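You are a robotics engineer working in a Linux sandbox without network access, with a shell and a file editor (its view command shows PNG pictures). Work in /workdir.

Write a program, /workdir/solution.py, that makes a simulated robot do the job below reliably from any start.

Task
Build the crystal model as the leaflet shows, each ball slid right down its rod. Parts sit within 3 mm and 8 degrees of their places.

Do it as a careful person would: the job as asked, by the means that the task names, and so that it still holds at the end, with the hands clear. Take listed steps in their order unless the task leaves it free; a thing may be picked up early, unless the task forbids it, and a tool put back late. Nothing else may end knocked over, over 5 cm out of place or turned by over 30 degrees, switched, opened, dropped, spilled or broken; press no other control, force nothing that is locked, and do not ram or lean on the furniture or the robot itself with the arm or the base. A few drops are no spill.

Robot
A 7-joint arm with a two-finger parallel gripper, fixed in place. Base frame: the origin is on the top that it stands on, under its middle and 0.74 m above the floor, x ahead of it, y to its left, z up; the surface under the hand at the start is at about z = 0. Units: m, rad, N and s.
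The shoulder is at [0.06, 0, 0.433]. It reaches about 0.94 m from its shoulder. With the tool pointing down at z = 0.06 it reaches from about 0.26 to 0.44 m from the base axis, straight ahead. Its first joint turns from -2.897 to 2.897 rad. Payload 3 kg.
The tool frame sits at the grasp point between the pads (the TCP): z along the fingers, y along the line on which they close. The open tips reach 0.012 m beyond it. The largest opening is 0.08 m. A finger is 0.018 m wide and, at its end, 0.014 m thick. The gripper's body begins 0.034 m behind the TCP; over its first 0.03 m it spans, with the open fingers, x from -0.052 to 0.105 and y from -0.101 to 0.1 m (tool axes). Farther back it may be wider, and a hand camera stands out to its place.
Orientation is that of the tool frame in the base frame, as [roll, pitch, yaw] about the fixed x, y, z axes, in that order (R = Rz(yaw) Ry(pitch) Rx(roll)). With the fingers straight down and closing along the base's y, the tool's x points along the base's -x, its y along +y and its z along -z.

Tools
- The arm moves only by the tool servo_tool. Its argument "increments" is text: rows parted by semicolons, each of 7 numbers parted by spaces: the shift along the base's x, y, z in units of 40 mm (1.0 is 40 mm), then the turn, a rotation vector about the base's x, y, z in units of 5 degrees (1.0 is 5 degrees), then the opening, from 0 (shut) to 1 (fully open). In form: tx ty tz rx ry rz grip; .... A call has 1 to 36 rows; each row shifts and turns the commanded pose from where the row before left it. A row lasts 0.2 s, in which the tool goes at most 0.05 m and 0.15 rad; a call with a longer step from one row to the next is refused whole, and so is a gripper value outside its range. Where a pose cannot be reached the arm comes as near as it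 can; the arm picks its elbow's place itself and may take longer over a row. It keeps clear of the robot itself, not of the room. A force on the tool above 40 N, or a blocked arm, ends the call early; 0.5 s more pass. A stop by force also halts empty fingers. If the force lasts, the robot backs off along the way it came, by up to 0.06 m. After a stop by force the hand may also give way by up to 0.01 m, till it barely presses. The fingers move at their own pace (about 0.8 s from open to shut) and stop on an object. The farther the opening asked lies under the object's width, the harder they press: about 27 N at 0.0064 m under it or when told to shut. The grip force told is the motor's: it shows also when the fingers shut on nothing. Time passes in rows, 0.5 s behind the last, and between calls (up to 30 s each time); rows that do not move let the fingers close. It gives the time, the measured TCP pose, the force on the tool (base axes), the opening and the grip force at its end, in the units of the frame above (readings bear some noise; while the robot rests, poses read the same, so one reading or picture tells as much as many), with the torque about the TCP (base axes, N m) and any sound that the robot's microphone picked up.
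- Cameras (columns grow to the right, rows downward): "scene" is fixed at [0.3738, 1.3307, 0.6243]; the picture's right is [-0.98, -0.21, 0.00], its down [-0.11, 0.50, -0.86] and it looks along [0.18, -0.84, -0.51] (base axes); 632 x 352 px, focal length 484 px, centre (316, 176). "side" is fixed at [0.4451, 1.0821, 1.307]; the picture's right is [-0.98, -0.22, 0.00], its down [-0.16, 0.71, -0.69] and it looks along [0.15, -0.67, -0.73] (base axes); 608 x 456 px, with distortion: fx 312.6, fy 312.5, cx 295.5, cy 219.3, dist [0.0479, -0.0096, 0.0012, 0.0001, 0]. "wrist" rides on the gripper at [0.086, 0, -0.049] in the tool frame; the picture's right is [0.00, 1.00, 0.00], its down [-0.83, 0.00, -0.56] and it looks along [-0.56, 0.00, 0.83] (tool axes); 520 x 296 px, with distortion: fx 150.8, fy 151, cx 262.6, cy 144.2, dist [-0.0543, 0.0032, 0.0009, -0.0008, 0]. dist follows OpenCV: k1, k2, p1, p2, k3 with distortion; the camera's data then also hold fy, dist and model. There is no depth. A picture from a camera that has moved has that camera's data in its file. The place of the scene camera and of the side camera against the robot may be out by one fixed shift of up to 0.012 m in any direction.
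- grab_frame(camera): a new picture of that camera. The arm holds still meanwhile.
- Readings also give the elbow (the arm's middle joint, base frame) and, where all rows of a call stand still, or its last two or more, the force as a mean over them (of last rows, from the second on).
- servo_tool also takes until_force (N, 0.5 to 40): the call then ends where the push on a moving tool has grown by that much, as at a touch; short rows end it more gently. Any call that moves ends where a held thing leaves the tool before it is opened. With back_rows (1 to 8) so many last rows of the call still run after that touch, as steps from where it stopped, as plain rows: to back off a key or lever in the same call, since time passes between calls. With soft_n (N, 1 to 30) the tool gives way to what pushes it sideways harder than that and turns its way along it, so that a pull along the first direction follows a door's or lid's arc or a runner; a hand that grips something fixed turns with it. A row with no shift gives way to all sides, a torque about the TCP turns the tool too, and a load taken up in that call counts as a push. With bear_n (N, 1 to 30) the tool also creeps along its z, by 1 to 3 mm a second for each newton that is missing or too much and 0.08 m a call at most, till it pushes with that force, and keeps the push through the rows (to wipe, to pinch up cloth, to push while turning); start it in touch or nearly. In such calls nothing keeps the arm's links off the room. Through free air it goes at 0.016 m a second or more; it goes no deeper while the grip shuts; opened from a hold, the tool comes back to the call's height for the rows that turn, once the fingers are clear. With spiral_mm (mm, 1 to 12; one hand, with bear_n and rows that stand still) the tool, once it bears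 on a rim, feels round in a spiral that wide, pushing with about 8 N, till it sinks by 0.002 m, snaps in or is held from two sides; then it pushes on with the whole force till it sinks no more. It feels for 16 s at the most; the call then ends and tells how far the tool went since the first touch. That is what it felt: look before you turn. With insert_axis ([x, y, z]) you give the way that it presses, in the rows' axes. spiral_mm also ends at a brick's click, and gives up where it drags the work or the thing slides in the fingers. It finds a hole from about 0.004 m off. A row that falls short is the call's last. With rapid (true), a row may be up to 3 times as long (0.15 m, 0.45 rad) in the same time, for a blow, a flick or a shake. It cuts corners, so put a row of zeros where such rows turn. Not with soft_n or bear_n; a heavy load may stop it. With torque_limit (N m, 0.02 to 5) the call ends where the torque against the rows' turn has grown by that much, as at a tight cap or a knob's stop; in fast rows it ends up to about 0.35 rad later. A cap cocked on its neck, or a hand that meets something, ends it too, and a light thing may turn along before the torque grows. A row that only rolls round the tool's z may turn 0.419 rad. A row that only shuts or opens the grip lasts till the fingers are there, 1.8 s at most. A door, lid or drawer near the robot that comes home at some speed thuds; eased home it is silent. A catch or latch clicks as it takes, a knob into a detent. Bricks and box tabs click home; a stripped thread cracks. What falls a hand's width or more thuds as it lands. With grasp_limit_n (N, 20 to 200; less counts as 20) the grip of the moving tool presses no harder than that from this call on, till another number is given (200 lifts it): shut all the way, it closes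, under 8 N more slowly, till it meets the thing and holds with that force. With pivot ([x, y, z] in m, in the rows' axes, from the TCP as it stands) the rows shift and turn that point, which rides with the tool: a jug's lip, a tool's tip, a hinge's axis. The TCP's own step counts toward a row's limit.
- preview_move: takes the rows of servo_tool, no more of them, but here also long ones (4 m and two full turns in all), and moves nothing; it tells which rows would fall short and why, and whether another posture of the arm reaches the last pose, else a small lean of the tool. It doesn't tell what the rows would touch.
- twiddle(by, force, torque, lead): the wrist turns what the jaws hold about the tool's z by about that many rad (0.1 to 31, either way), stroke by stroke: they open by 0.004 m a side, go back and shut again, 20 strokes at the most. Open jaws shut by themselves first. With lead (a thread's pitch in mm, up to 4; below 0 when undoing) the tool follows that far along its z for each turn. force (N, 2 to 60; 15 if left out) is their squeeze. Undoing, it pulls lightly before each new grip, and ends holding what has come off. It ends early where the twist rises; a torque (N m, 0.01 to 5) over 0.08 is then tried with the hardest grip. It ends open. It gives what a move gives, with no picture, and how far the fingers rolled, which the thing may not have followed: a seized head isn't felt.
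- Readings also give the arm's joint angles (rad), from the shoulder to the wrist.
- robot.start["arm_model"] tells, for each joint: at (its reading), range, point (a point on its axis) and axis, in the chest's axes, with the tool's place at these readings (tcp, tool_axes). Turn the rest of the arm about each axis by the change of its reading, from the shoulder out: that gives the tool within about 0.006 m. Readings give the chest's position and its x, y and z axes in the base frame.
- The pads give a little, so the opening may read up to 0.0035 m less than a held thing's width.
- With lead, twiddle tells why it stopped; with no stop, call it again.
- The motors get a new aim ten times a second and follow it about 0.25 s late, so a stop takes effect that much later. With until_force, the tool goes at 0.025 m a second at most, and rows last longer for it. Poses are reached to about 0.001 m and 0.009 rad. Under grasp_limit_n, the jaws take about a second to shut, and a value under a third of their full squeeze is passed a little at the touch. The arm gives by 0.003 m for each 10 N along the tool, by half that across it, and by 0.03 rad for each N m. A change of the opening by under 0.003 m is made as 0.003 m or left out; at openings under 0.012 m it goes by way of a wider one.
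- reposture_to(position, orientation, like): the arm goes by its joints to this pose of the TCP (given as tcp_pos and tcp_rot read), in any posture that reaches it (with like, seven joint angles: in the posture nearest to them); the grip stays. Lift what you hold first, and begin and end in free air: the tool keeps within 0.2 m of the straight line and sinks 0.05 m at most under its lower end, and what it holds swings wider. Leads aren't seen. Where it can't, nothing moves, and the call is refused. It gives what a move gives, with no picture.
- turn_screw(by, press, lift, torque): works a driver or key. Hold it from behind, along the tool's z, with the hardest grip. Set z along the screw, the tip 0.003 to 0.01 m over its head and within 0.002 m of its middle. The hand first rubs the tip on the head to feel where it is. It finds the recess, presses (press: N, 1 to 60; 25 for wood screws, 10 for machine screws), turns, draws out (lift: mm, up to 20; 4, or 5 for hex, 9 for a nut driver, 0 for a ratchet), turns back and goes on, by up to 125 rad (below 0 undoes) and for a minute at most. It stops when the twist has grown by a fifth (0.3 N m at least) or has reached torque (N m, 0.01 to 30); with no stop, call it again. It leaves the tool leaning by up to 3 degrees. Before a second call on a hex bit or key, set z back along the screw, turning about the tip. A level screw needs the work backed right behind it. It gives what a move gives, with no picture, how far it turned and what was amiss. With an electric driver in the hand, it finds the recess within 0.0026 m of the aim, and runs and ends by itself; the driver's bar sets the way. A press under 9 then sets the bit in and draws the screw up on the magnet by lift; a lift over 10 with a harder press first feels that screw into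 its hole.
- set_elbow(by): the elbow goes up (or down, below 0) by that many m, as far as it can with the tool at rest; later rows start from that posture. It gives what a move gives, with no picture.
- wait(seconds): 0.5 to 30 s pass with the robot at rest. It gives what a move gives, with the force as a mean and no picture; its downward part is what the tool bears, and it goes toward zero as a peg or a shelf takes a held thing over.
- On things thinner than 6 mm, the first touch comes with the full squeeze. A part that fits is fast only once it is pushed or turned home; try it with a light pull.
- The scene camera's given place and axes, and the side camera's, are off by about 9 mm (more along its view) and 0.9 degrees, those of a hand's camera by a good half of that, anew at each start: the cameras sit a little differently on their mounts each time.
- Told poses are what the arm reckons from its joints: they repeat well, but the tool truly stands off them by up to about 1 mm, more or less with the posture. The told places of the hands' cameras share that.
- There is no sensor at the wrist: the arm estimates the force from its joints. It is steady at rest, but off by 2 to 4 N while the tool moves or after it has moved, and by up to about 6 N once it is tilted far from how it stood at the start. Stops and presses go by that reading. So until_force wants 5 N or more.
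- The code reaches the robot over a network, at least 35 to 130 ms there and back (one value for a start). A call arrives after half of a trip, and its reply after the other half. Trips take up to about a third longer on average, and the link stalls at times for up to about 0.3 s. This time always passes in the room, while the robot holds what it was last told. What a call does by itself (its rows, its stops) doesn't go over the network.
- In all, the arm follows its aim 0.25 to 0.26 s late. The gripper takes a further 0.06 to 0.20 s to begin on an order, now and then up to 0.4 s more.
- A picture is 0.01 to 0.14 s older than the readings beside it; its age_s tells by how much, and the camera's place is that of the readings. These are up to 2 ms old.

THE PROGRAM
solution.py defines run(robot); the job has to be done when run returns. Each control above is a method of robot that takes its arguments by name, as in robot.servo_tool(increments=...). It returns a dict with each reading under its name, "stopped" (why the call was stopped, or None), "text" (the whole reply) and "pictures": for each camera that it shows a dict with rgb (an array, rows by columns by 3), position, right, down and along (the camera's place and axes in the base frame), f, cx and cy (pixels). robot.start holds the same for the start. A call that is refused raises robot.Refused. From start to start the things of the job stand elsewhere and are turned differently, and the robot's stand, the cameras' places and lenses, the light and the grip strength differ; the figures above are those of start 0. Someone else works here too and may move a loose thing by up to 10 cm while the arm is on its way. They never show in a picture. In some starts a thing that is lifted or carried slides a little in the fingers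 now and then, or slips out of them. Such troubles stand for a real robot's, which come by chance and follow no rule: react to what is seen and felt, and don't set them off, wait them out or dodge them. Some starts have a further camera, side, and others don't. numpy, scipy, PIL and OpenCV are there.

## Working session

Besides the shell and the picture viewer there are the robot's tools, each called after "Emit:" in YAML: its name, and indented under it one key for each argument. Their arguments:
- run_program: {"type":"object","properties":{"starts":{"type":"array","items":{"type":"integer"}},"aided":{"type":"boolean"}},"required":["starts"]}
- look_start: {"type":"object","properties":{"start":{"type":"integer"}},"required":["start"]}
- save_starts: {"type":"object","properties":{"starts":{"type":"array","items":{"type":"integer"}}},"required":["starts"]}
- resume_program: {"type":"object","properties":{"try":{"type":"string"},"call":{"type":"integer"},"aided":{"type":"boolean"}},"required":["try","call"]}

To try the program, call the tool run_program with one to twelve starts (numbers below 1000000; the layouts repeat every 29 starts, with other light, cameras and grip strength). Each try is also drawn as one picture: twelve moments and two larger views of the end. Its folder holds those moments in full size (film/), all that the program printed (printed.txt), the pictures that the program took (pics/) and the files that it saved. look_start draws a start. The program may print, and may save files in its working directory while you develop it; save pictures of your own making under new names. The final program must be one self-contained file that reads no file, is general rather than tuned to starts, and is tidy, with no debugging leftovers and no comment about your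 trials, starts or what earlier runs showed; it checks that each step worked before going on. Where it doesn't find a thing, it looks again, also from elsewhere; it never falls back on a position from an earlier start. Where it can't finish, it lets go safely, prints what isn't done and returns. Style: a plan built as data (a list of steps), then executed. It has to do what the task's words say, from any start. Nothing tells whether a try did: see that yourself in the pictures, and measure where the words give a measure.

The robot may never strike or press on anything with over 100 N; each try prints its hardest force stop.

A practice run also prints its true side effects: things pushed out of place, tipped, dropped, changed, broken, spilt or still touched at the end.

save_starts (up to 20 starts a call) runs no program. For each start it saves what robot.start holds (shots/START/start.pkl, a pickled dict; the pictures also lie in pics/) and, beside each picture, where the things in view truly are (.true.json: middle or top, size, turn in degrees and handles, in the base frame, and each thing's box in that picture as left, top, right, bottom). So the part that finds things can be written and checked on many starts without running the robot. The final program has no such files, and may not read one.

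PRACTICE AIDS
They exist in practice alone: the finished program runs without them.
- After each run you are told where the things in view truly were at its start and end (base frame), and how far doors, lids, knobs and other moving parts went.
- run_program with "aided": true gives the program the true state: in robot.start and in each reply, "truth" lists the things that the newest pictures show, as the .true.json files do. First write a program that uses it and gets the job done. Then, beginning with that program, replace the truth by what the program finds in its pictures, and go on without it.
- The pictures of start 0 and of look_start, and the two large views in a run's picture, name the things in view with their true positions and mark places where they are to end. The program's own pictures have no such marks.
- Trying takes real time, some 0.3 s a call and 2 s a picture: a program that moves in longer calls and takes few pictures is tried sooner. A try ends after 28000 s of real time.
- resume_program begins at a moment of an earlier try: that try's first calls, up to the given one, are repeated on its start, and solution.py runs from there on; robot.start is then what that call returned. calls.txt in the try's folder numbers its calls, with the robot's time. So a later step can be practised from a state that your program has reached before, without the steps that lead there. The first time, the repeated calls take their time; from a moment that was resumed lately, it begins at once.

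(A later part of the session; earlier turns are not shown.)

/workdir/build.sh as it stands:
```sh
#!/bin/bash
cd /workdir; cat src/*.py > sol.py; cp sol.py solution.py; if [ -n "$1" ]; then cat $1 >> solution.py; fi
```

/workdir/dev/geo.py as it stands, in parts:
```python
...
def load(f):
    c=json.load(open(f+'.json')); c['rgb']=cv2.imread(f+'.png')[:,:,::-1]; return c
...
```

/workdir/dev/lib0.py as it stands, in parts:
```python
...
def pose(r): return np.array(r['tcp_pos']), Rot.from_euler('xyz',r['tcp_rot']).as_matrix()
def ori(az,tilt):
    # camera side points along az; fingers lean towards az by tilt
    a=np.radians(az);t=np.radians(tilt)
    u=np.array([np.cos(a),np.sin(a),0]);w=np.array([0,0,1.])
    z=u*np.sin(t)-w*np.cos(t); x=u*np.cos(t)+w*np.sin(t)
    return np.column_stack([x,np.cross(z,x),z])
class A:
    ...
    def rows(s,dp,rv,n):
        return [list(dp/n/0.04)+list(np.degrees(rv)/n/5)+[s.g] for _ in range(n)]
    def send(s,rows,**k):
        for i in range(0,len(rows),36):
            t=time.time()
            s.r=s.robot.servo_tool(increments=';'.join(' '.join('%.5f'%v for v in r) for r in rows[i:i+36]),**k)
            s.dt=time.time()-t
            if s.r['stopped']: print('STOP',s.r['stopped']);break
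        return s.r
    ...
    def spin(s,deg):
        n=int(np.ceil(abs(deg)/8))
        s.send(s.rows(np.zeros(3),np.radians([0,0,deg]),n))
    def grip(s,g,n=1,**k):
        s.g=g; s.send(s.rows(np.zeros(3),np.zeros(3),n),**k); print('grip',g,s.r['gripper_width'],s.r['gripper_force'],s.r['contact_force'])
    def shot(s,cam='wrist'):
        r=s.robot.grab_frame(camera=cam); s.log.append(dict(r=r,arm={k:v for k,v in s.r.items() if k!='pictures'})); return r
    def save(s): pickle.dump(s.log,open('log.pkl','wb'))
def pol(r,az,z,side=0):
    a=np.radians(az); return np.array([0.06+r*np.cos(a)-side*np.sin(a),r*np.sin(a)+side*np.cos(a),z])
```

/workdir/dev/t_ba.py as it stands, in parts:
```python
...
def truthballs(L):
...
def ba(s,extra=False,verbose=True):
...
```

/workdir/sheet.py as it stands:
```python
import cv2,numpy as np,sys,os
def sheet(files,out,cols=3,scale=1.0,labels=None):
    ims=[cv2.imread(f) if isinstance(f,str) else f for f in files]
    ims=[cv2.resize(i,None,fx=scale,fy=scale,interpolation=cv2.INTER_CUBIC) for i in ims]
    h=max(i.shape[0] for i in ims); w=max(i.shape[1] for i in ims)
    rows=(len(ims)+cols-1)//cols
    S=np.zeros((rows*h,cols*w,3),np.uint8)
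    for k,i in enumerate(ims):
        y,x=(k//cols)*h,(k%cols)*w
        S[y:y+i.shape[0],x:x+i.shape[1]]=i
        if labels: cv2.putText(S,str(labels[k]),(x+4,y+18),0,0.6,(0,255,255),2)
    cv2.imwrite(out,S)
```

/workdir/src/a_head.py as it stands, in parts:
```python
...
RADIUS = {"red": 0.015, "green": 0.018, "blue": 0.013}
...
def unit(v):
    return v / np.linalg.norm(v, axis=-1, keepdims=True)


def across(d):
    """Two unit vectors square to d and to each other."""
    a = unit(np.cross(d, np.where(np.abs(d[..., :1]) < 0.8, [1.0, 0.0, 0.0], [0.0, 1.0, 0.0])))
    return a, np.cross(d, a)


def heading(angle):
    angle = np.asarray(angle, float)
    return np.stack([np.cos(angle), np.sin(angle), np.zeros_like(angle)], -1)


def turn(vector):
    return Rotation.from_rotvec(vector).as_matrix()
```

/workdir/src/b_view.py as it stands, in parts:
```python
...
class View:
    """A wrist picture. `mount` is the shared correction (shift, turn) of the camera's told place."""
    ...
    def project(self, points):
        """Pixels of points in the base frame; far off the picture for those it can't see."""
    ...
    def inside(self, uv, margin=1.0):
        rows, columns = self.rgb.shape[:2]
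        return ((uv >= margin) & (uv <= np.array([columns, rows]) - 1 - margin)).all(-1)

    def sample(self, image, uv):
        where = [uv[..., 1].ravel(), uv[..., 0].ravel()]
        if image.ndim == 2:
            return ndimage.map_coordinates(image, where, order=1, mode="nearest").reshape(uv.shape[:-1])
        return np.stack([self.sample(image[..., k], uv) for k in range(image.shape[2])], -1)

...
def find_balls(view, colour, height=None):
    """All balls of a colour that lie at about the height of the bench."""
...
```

View /workdir/pics/a.png

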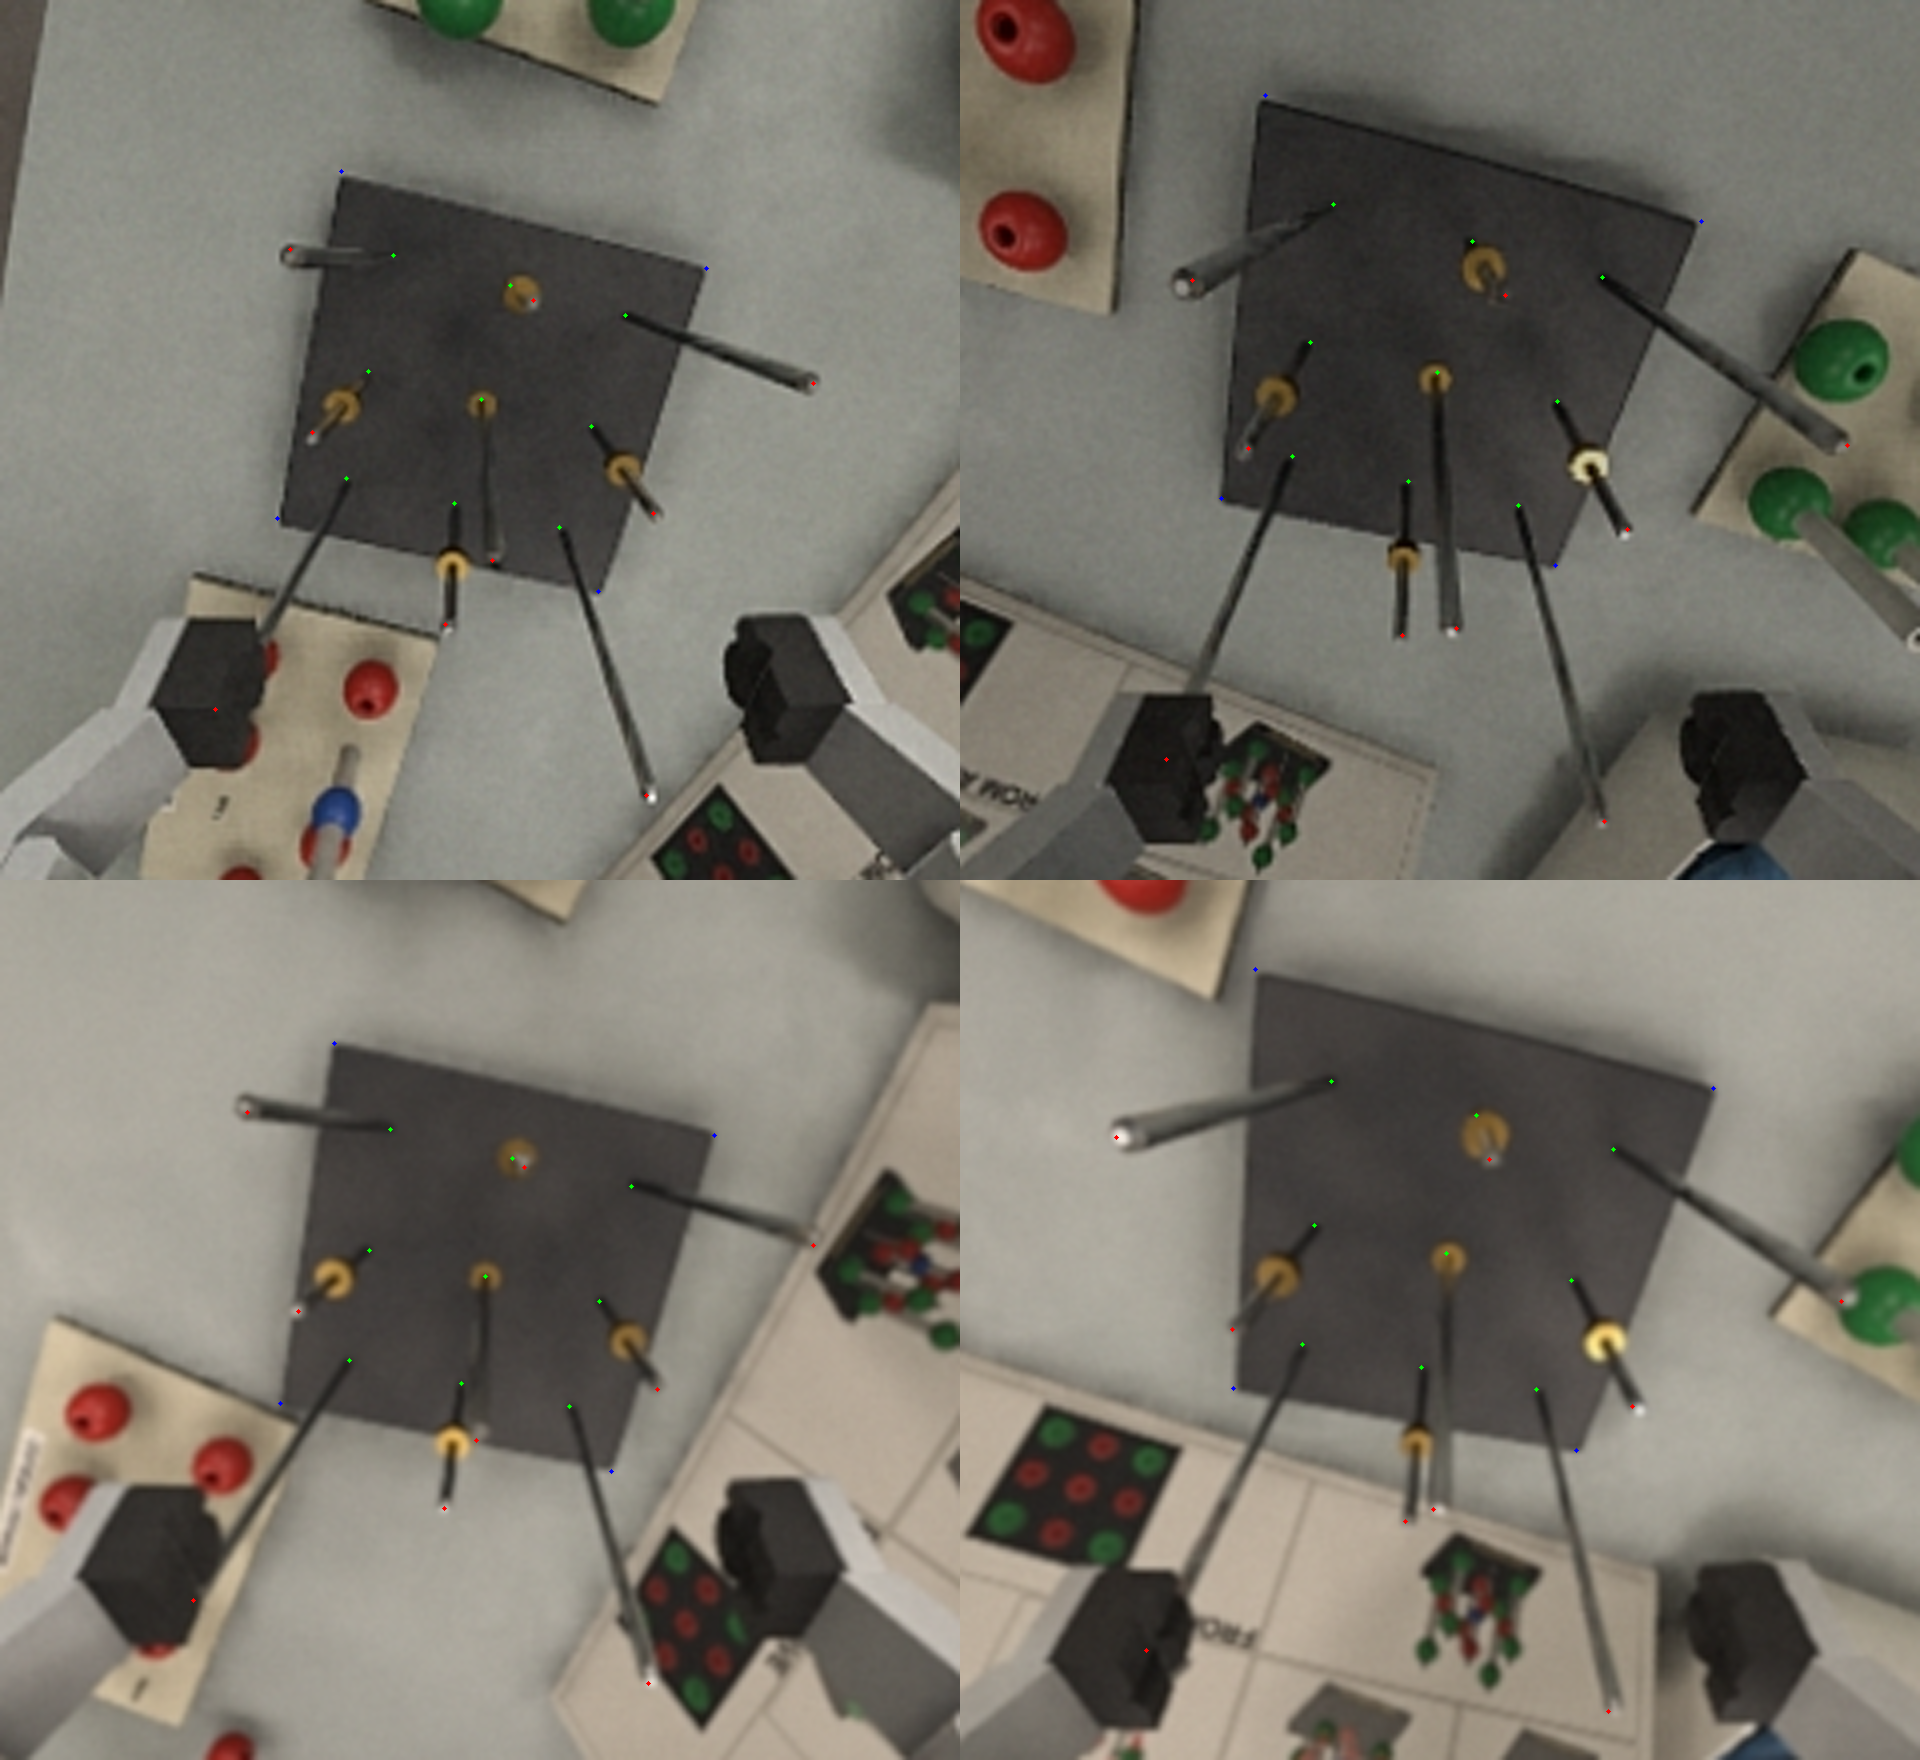

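```bash
cd /workdir
cat dev/lib0.py > solution.py; cat >> solution.py <<'E'
def run(robot):
    a=A(robot)
    p,R=pose(a.r)
    go=lambda *x,**k:a.go(*x,say=False,**k)
    def st(tag,P,R=None):
        p,Q=pose(a.r); print(tag,((p-P)*1000).round(1),'' if R is None else np.degrees(Rot.from_matrix(Q@R.T).as_rotvec()).round(2),'F',a.r['contact_force'],'w',a.r['gripper_width'],a.r['stopped'] or '')
    def wait(): a.r=robot.wait(seconds=0.5)
    def fine(P,R,n=2,say=False,**k):
        for i in range(n):
            go(P,R,**k); wait()
            if say: st('fine',P,R)
    def tru(near):
        r=a.shot(); T=[t for t in r['truth'] if 'red' in t['name'] or 'base' in t['name']]
        t=min(T,key=lambda t:np.linalg.norm(np.array(t['centre'][:2])-near[:2])+(9 if 'base' in t['name'] else 0)); print('   truth',t['centre'],t['tilt'],t['yaw'],[(b['centre'],b['yaw']) for b in T if 'base' in b['name']])
    go([p[0],p[1],0.42]); go(pol(0.55,45,0.42),ori(225,0)); a.spin(170)
    P=pol(0.7,50,0.3);R=ori(-30,20);go(P,R);st('go',P,R)
    for i in range(3): wait();st('wait',P,R)
    print(a.r['joint angles'],a.r['elbow']); a.r=robot.set_elbow(by=0.2); print(a.r['joint angles'],a.r['elbow'],a.r['time_s'],a.r['stopped']);st('elbow',P,R)
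    fine(P,R,3,True);print(a.r['joint angles'])
    for i in range(4):
        a.send(a.rows(np.array([0.0003,0,0]),np.zeros(3),1));st('nudge',P,R)
    a.g=0.55
    B=np.array([0.422,0.675,0.0215])+[0.0022,-0.0008,0]
    R=ori(70,15)
    fine(B+[0,0,0.22],R,1);fine(B+[0,0,0.03],R,2,True);a.shot();fine(B+[0,0,0.001],R,1,True,until_force=8);a.shot()
    a.grip(0.0);st('grip',B);tru(B)
    fine(B+[0,0,0.03],R,1,step=0.01);st('lift',B);tru(B)
    fine(B+[0,0,0.22],R,1)
    C=np.array([0.557,0.416,0.176])+[0.0022,-0.0008,0];R=ori(30,15)
    fine(C+[0,0,0.05],R,1);tru(C);fine(C+[0,0,0.02],R,2,True);tru(C)
    for off in ([0,0],[0.002,0],[0.004,0],[0.006,0],[-0.002,0],[-0.004,0],[-0.006,0],[0,0.003],[0,-0.003],[0,0]):
        D=C+[off[0],off[1],0]
        fine(D+[0,0,0.02],R,2);st('hover %s'%off,C)
        go(D+[0,0,-0.002],R,step=0.004,until_force=6);st('   in',C);tru(C)
        go(pose(a.r)[0]*[1,1,0]+[0,0,0.196],R,step=0.01)
    go(C+[0,0,-0.004],R,step=0.004,until_force=6)
    a.grip(0.55);print(a.r['text'][-300:]);tru(C);wait();print(a.r['text'][-100:]);tru(C)
    go(C+[0,0,0.08],R)
    a.save()
E
```

```text
(no output)
```

Emit:
run_program:
  starts: [0]
  aided: true

```text
start 0: the program ran to its end; ended at 118 s after 119 calls; force stops 0; side effects: none; picture: runs/006_start0/film.png
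truly, at the start (base frame, m): crystal model base middle [0.557, 0.416, 0.088], turned 162.0 degrees; long-stemmed green ball middle [0.795, 0.175, 0.063], turned 129.0 degrees; plain green ball middle [0.846, 0.216, 0.025], turned 129.0 degrees; long-stemmed green ball middle [0.758, 0.22, 0.063], turned 129.0 degrees; plain green ball middle [0.81, 0.262, 0.025], turned 129.0 degrees; long-stemmed green ball middle [0.722, 0.266, 0.063], turned 129.0 degrees; plain green ball middle [0.774, 0.307, 0.025], turned 129.0 degrees; long-stemmed green ball middle [0.686, 0.311, 0.063], turned 129.0 degrees; plain green ball middle [0.738, 0.352, 0.025], turned 129.0 degrees; red ball middle [0.457, 0.547, 0.021], turned 135.0 degrees; red ball middle [0.375, 0.629, 0.021], turned 135.0 degrees; red ball middle [0.259, 0.7, 0.013], turned 29.0 degrees; red ball middle [0.504, 0.593, 0.021], turned 135.0 degrees; red ball middle [0.463, 0.634, 0.021], turned 135.0 degrees; red ball middle [0.422, 0.675, 0.021], turned 135.0 degrees; two-stemmed blue ball middle [0.416, 0.588, 0.05], turned 135.0 degrees
truly, at the end (base frame, m): crystal model base middle [0.557, 0.416, 0.088], turned 162.0 degrees; long-stemmed green ball middle [0.795, 0.175, 0.063], turned 129.0 degrees; plain green ball middle [0.846, 0.216, 0.025], turned 129.0 degrees; long-stemmed green ball middle [0.758, 0.22, 0.063], turned 129.0 degrees; plain green ball middle [0.81, 0.262, 0.025], turned 129.0 degrees; long-stemmed green ball middle [0.722, 0.266, 0.063], turned 129.0 degrees; plain green ball middle [0.774, 0.307, 0.025], turned 129.0 degrees; long-stemmed green ball middle [0.686, 0.311, 0.063], turned 129.0 degrees; plain green ball middle [0.738, 0.352, 0.025], turned 129.0 degrees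; red ball middle [0.458, 0.546, 0.021], turned 135.0 degrees; red ball middle [0.377, 0.629, 0.021], turned 135.0 degrees; red ball middle [0.259, 0.7, 0.013], turned 29.0 degrees; red ball middle [0.505, 0.593, 0.021], turned 135.0 degrees; red ball middle [0.465, 0.634, 0.021], turned 135.0 degrees; red ball middle [0.557, 0.417, 0.038], turned 105.0 degrees; two-stemmed blue ball middle [0.418, 0.588, 0.05], turned 135.0 degrees
ng as the tool got
   in [-6.  -0.1 15.5]  F [1.6, -1.5, 0.3] w 0.0276 stopped in row 4: the force on the tool changed by as much as was asked; the commanded pose now lies on the row's line, as far along as the tool got
   truth [0.553, 0.416, 0.191] 13 102.0 [([0.557, 0.416, 0.088], 162.0)]
hover [0, 0.003] [ 0.1  2.5 19.5]  F [0.5, -1.9, 0.5] w 0.0276 
STOP stopped in row 5: the force on the tool changed by as much as was asked; the commanded pose now lies on the row's line, as far along as the tool got
   in [0.4 2.9 9.7]  F [-0.3, -4.0, 1.0] w 0.0276 stopped in row 5: the force on the tool changed by as much as was asked; the commanded pose now lies on the row's line, as far along as the tool got
   truth [0.56, 0.419, 0.186] 18 103.0 [([0.557, 0.416, 0.088], 162.0)]
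hover [0, -0.003] [ 0.5 -2.6 19.9]  F [2.3, -1.0, -0.6] w 0.0276 
STOP stopped in row 4: the force on the tool changed by as much as was asked; the commanded pose now lies on the row's line, as far along as the tool got
   in [ 0.7 -2.4 14.9]  F [1.8, -2.4, -0.6] w 0.0276 stopped in row 4: the force on the tool changed by as much as was asked; the commanded pose now lies on the row's line, as far along as the tool got
   truth [0.56, 0.414, 0.191] 18 103.0 [([0.557, 0.416, 0.088], 162.0)]
hover [0, 0] [ 0.1 -0.3 20.3]  F [1.8, -1.2, -0.7] w 0.0276 
STOP stopped in row 6: the force on the tool changed by as much as was asked; the commanded pose now lies on the row's line, as far along as the tool got
   in [0.2 1.6 5.5]  F [0.7, 1.8, -0.6] w 0.0276 stopped in row 6: the force on the tool changed by as much as was asked; the commanded pose now lies on the row's line, as far along as the tool got
   truth [0.56, 0.418, 0.181] 17 103.0 [([0.557, 0.416, 0.088], 162.0)]
STOP stopped in row 6: the force on the tool changed by as much as was asked; the commanded pose now lies on the row's line, as far along as the tool got
grip 0.55 0.0437 0.1 [1.3, -0.5, -1.0]
24]
gripper_width: 0.0437
gripper_force: 0.1
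joint angles: [0.543, 0.606, 0.133, 2.0, -0.356, 0.297, -2.697]
elbow: [0.2659, 0.1372, 0.6459]
joints allow a turn about the tool's z of: [5.76, -1.396]
chest position: [-0.0001, 0.0, 0.433]
chest axes: [[1.0, 0.0, 0.0], [0.0, 1.0, 0.0], [0.0, 0.0, 1.0]]
   truth [0.557, 0.417, 0.038] 0 105.0 [([0.557, 0.416, 0.088], 162.0)]
hest position: [-0.0001, 0.0, 0.433]
chest axes: [[1.0, 0.0, 0.0], [0.0, 1.0, 0.0], [0.0, 0.0, 1.0]]
   truth [0.557, 0.417, 0.038] 0 105.0 [([0.557, 0.416, 0.088], 162.0)]
```

```bash
cd /workdir; grep -v '^STOP' runs/006_start0/printed.txt | sed 's/stopped in row.*/TOUCH/; s/\[(\[0.557, 0.416, 0.088\], 162.0)\]//' | head -48; python3 -c "
from sheet import *
import glob
f=sorted(glob.glob('runs/006_start0/pics/*wrist.png'))
print(len(f))
sheet([cv2.imread(x)[100:280,170:350] for x in f[1:9]],'pics/a.png',cols=4,scale=2.6,labels=[x[-13:-10] for x in f[1:]])"
```

```text
go [-0.6  0.9  0.3] [-0.55 -0.14 -0.57] F [2.1, -0.6, -0.3] w 0.0801 
wait [-0.4  0.6  0.6] [-0.46 -0.19 -0.31] F [2.2, -0.6, -0.6] w 0.0801 
wait [-0.4  0.6  0.6] [-0.46 -0.19 -0.31] F [2.2, -0.6, -0.6] w 0.0801 
wait [-0.4  0.6  0.6] [-0.46 -0.19 -0.31] F [2.2, -0.6, -0.6] w 0.0801 
[1.103, 0.595, -0.19, 1.593, -0.305, 0.953, -1.491] [0.1842, 0.211, 0.649]
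[1.103, 0.595, -0.19, 1.593, -0.305, 0.953, -1.491] [0.1842, 0.211, 0.649] 15.4 None
elbow [-0.4  0.6  0.6] [-0.46 -0.19 -0.31] F [2.2, -0.6, -0.6] w 0.0801 
fine [ 0.2 -0.2 -0.2] [ 0.44 -0.05  0.07] F [2.7, -1.0, -1.0] w 0.0801 
fine [ 0.2 -0.1 -0.3] [-0.14 -0.18  0.02] F [2.5, -1.8, -1.2] w 0.0801 
fine [ 0.2 -0.1 -0.3] [-0.14 -0.18  0.02] F [2.5, -1.7, -1.2] w 0.0801 
[1.098, 0.593, -0.188, 1.602, -0.305, 0.941, -1.496]
nudge [ 0.2 -0.1 -0.3] [-0.14 -0.18  0.02] F [2.6, -1.7, -1.2] w 0.0801 
nudge [ 0.2 -0.1 -0.3] [-0.14 -0.18  0.02] F [2.6, -1.7, -1.2] w 0.0801 
nudge [ 0.2 -0.1 -0.3] [-0.14 -0.18  0.02] F [2.6, -1.7, -1.2] w 0.0801 
nudge [ 1.  -0.   0.7] [-0.13 -0.05  0.  ] F [2.5, -2.3, -0.5] w 0.0801 
fine [-0.2 -0.3  0. ] [-0.17  0.16  0.21] F [0.3, -0.7, 0.6] w 0.0441 
fine [-0.3  0.4  0.3] [ 0.37  0.14 -0.2 ] F [0.4, -1.4, 0.7] w 0.0441 
fine [ 0.7 -0.4  0.7] [-0.22  0.04  0.18] F [0.2, -1.8, 1.0] w 0.0441 
grip 0.0 0.028 27.7 [0.1, -2.1, 1.7]
grip [ 0.4 -0.2  1.7]  F [0.1, -2.1, 1.7] w 0.028 
   truth [0.424, 0.675, 0.021] 0 138.0 
lift [ 0.2  0.3 28.5]  F [1.2, -1.6, 0.2] w 0.028 
   truth [0.424, 0.676, 0.049] 0 138.0 
   truth [0.56, 0.417, 0.225] 0 98.0 
fine [-0.2 -0.7  0. ] [ 0.41  0.02 -0.28] F [1.8, -2.2, -1.6] w 0.028 
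fine [-0.3  0.3 -0.1] [-0.07 -0.05  0.17] F [2.9, -2.1, -1.7] w 0.028 
   truth [0.559, 0.417, 0.194] 0 98.0 
hover [0, 0] [ 0.1 -0.2 20.1]  F [2.6, -2.1, -2.5] w 0.028 
   in [ 0.   0.5 11.3]  F [1.9, -1.5, -1.9] w 0.0276 TOUCH
   truth [0.559, 0.417, 0.186] 8 100.0 
hover [0.002, 0] [ 2.3  0.  20.5]  F [2.1, -1.2, -1.1] w 0.0276 
   in [ 1.   0.4 12.4]  F [0.8, -1.5, 0.6] w 0.0276 TOUCH
   truth [0.56, 0.416, 0.187] 10 101.0 
hover [0.004, 0] [ 3.8  0.2 20.1]  F [0.2, -2.0, -0.9] w 0.0276 
   in [ 4.1  0.6 13.8]  F [0.8, -1.9, -0.6] w 0.0276 TOUCH
   truth [0.563, 0.417, 0.189] 14 102.0 
hover [0.006, 0] [ 6.3 -0.1 19.7]  F [-0.3, -3.2, -2.6] w 0.0276 
   in [ 7.1  0.3 13.2]  F [0.6, -3.3, -0.8] w 0.0276 TOUCH
   truth [0.566, 0.416, 0.188] 16 102.0 
hover [-0.002, 0] [-1.8  0.9 20.7]  F [2.3, -2.9, -1.5] w 0.0276 
   in [-2.   0.6 14.3]  F [1.9, -1.5, -1.4] w 0.0276 TOUCH
   truth [0.557, 0.417, 0.189] 13 102.0 
hover [-0.004, 0] [-3.9 -0.3 20. ]  F [2.7, -2.5, -0.2] w 0.0276 
   in [-3.8 -0.2 15.5]  F [3.2, -2.3, 0.6] w 0.0276 TOUCH
   truth [0.556, 0.416, 0.191] 13 102.0 
hover [-0.006, 0] [-6.4  0.5 20.4]  F [2.3, -2.6, 0.6] w 0.0276 
   in [-6.  -0.1 15.5]  F [1.6, -1.5, 0.3] w 0.0276 TOUCH
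   truth [0.553, 0.416, 0.191] 13 102.0 
19
```

View /workdir/pics/a.png

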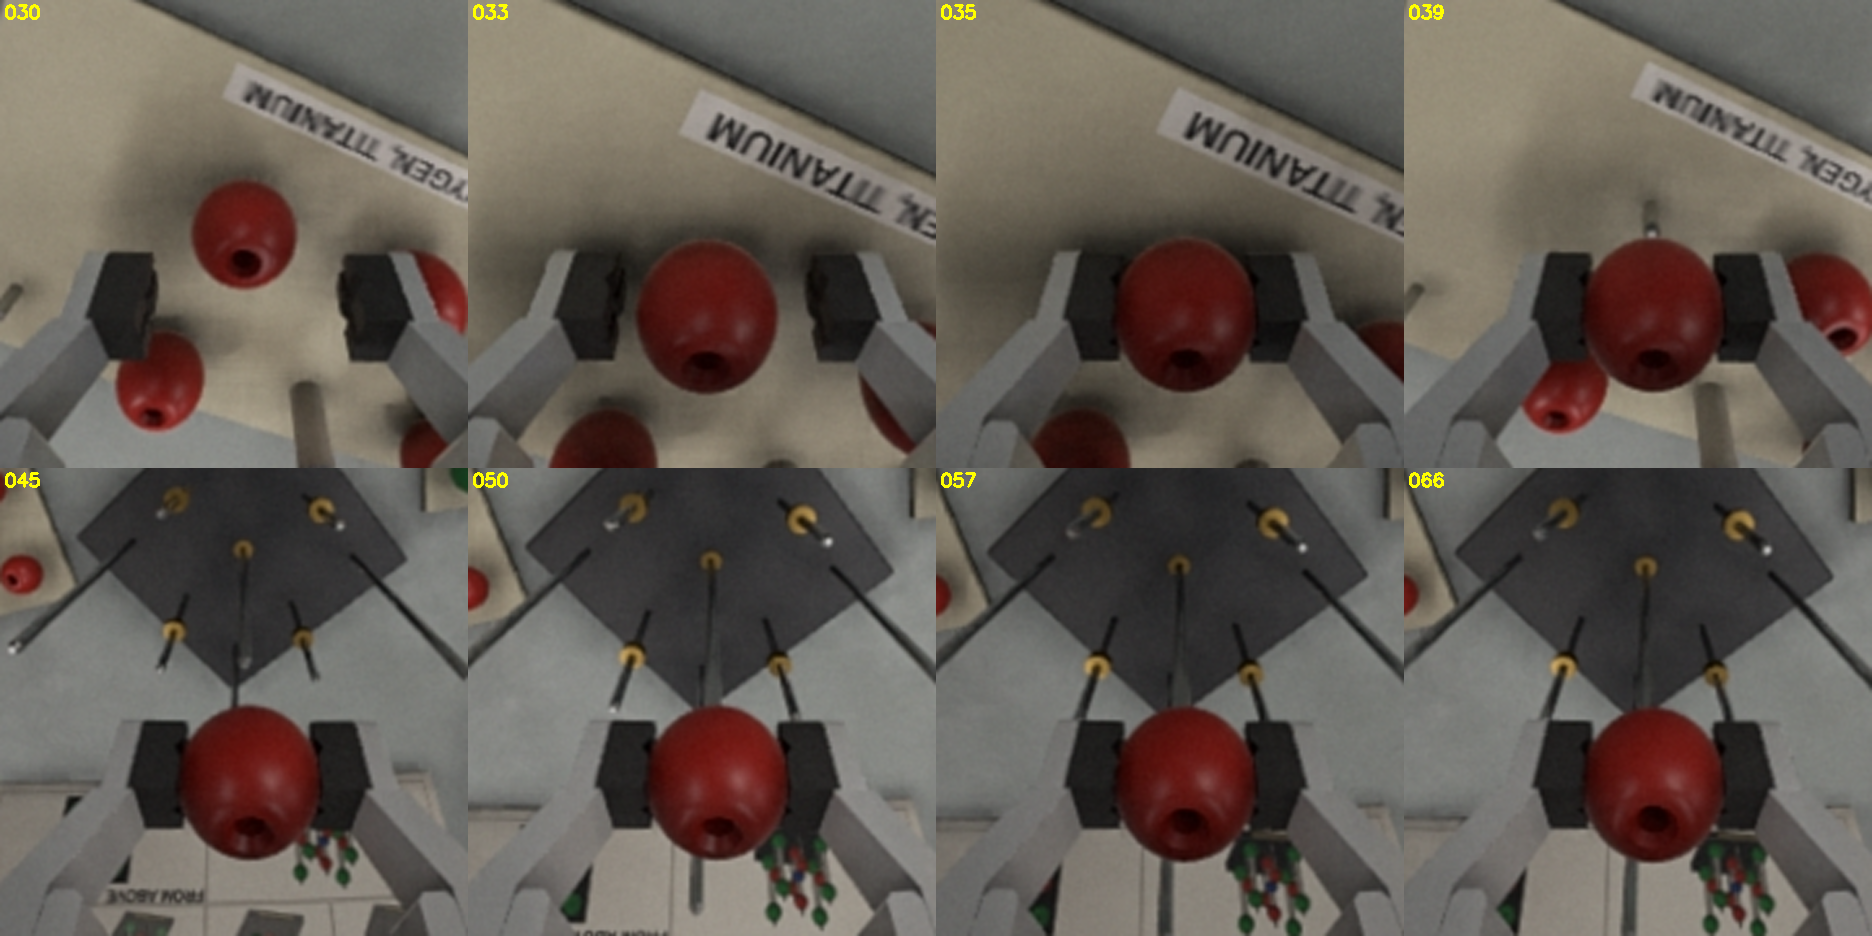

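```bash
cd /workdir
cat > dev/t_ba2.py <<'E'
import sys;sys.path[:0]=['.','dev']
from t_ba import *
def chain(am,q):
    T=np.eye(4);P=[];A=[]
    for k in range(7):
        p=np.array(am['point'][k])+[0,0,0.433];a=unit(np.array(am['axis'][k]))
        P.append(T[:3,:3]@p+T[:3,3]);A.append(T[:3,:3]@a)
        R=turn(a*(q[k]-am['at'][k]));M=np.eye(4);M[:3,:3]=R;M[:3,3]=p-R@p;T=T@M
    return np.array(P),np.array(A)
for s in (0,2,13,24,9,23):
    am=pickle.load(open(f'shots/{s}/start.pkl','rb'))['arm_model']
    L=pickle.load(open(f'runs/005_start{s}/log.pkl','rb'))
    if s==0: L+=pickle.load(open(f'runs/006_start{s}/log.pkl','rb'))[:2]
    mount=np.zeros(6);V=[View(l['r']['pictures']['wrist'],mount) for l in L]
    B=truthballs(L);obs=[]
    for vi,v in enumerate(V):
        for col in RADIUS:
            for g in find_balls(v,col):
                d=[np.linalg.norm(np.cross(c-v.place,g.ray)) if k==col else 9 for k,c in B]
                if min(d)<0.015 and g.support>0.6: obs.append((int(np.argmin(d)),g,vi))
    nb=len(B);bi=np.array([o[0] for o in obs]);vi=np.array([o[2] for o in obs])
    TP=np.array([o[1].view.told_place for o in obs]);TA=np.array([o[1].view.told_axes for o in obs]);AX=np.array([o[1].axis for o in obs]);AN=np.array([o[1].angle for o in obs])
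    RR=np.array([RADIUS[B[b][0]] for b in bi]);a,b=across(AX)
    PA=[chain(am,l['arm']['joint angles']) for l in L];JP=np.array([x[0] for x in PA])[vi];JA=np.array([x[1] for x in PA])[vi]
    C0=np.array([c for k,c in B])
    for mode in ('plain','lens','joints'):
        def res(X,full=False):
            C=X[17:17+3*nb].reshape(-1,3)[bi];E=X[17+3*nb:].reshape(-1,6)
            d=C-TP-np.einsum('k,nkj->nj',X[10:17],np.cross(JA,C[:,None]-JP))
            d=d-E[vi,:3]-np.cross(E[vi,3:],d)
            c=(np.einsum('nij,ni->nj',TA,d)-X[:3])@turn(X[3:6]);n=np.linalg.norm(c,axis=1)
            c=c/c[:,2:];r2=(c[:,:2]**2).sum(1)[:,None];c[:,:2]=c[:,:2]*(1+X[7])+X[8:10];c=unit(c)
            r=np.column_stack([(c*a).sum(1),(c*b).sum(1),np.arcsin(RR/n)-AN])*150.8;r[:,2]+=X[6]
            if full: return r,E
            return np.concatenate([r.ravel()/0.1,(E/[2e-4,2e-4,2e-4,5e-4,5e-4,5e-4]).ravel(),X[7:10]/(0.02 if mode=='lens' else 1e-6),X[10:17]/(0.003 if mode=='joints' else 1e-7)])
        S=least_squares(res,np.concatenate([np.zeros(17),C0.ravel(),np.zeros(6*len(V))]),loss='soft_l1',x_scale='jac');X=S.x;r,E=res(X,True)
        e=(X[17:17+3*nb].reshape(-1,3)-C0)*1000
        print(s,mode[:4],'cost %d'%S.cost,X[:3]*1000,'err',e.mean(0),e.std(0),X[7:10]*150 if mode=='lens' else X[10:17]*1000 if mode=='joints' else '')
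E
python3 dev/t_ba2.py
```

```text
0 plai cost 122 [-1.37 -0.25  6.35] err [ 2.19 -0.95  0.48] [0.29 0.56 0.47] 
0 lens cost 112 [-1.35 -1.23  7.55] err [ 2.34 -0.87 -0.31] [0.39 0.67 0.39] [-0.36  0.16 -0.76]
0 join cost 113 [-1.59  0.59  6.2 ] err [ 0.67 -0.98  0.09] [0.33 0.36 0.4 ] [-0.05  2.23  1.47 -1.66 -0.91  2.7  -0.06]
2 plai cost 132 [-0.12 -5.68  2.48] err [0.17 0.39 0.33] [0.26 0.42 0.77] 
2 lens cost 122 [-0.02 -7.05  4.63] err [ 0.25  0.37 -0.5 ] [0.25 0.57 0.79] [-0.73  0.06 -0.89]
2 join cost 99 [ 0.19 -4.82  1.67] err [-1.57  0.81 -0.34] [0.29 0.32 0.34] [-0.04  5.53  2.1  -3.81 -3.63  3.52  0.11]
13 plai cost 97 [2.58 0.1  5.74] err [ 0.45 -0.    0.47] [0.35 0.42 0.74] 
13 lens cost 93 [ 2.51 -0.8   6.19] err [0.51 0.02 0.26] [0.4  0.45 0.78] [-0.08 -0.02 -0.6 ]
13 join cost 85 [2.78 0.29 5.51] err [ 0.24 -1.34 -0.4 ] [0.34 0.47 0.44] [ 0.    3.   -0.41 -0.47 -0.71  0.4   0.06]
24 plai cost 91 [-4.3  -1.24 -2.46] err [-0.66  0.58  0.21] [0.4  0.29 0.33] 
24 lens cost 91 [-4.4  -1.51 -1.97] err [-0.64  0.57  0.12] [0.42 0.3  0.35] [-0.2  -0.06 -0.22]
24 join cost 88 [-4.27 -1.18 -2.52] err [-1.38  0.41 -0.46] [0.4  0.36 0.31] [ 0.01  1.84 -0.08 -0.45  1.11  0.81 -0.05]
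9 plai cost 100 [ 1.8  -0.4   7.78] err [-1.37  0.48  1.74] [0.31 0.52 0.5 ] 
9 lens cost 94 [ 0.47 -0.79  7.55] err [-1.2   0.57  1.45] [0.3  0.44 0.51] [ 0.28 -0.65  0.04]
9 join cost 74 [ 1.11 -0.2   7.07] err [-0.64  2.1   0.21] [0.32 0.36 0.39] [ 0.03  3.56  1.05 -0.69  3.99 -1.38  0.03]
23 plai cost 101 [4.52 4.4  5.15] err [ 0.23 -1.02  0.17] [0.22 0.35 0.32] 
23 lens cost 99 [4.07 4.05 5.34] err [ 0.26 -0.98  0.15] [0.22 0.33 0.33] [-0.06 -0.26 -0.21]
23 join cost 98 [4.3  4.54 4.82] err [ 0.18 -0.03  0.07] [0.44 0.32 0.3 ] [ 0.01  0.56  1.11 -0.12  0.75 -0.73 -0.02]
```

```bash
cd /workdir; cat > dev/t_map0.py <<'E'
import sys;sys.path[:0]=['.','dev']
from t_ba import *
from sheet import sheet
ims=[]
for s in (0,13,2):
    L,V,C,B=ba(s,verbose=False)
    c=C.mean(0);az=np.arctan2(c[1],c[0]-0.06);u=heading(az);w=heading(az+np.pi/2)
    rr,ss=np.mgrid[1.0:0.25:-0.003,0.75:-0.6:-0.003]
    P=np.array([0.06,0,0])+rr[...,None]*u+ss[...,None]*w
    for v in (V[2],V[3]):
        uv=v.project(P);im=v.sample(cv2.GaussianBlur(v.rgb,(0,0),1),uv)*v.inside(uv)[...,None]+1
        near=(np.abs(rr-0.75)<0.15)&(np.abs(ss)<0.35)&v.inside(uv)
        lg=np.log(im);ch=np.stack([lg[...,0]-lg[...,1],lg[...,2]-lg[...,1],lg[...,1]],-1)
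        ref=np.median(ch[near],0);print(s,ref)
        d=ch-ref
        ims+=[im[...,::-1].clip(0,255).astype(np.uint8),np.dstack([128+d[...,1]*900,128+0*d[...,2],128+d[...,0]*900]).clip(0,255).astype(np.uint8)]
sheet(ims,'pics/a.png',cols=4)
E
python3 dev/t_map0.py
```

```text
0 [-0.01 -0.03  4.95]
0 [-0.01 -0.03  5.03]
13 [-0.01 -0.08  4.89]
13 [-0.01 -0.08  4.94]
2 [ 0.02 -0.07  5.16]
2 [ 0.02 -0.07  5.13]
```

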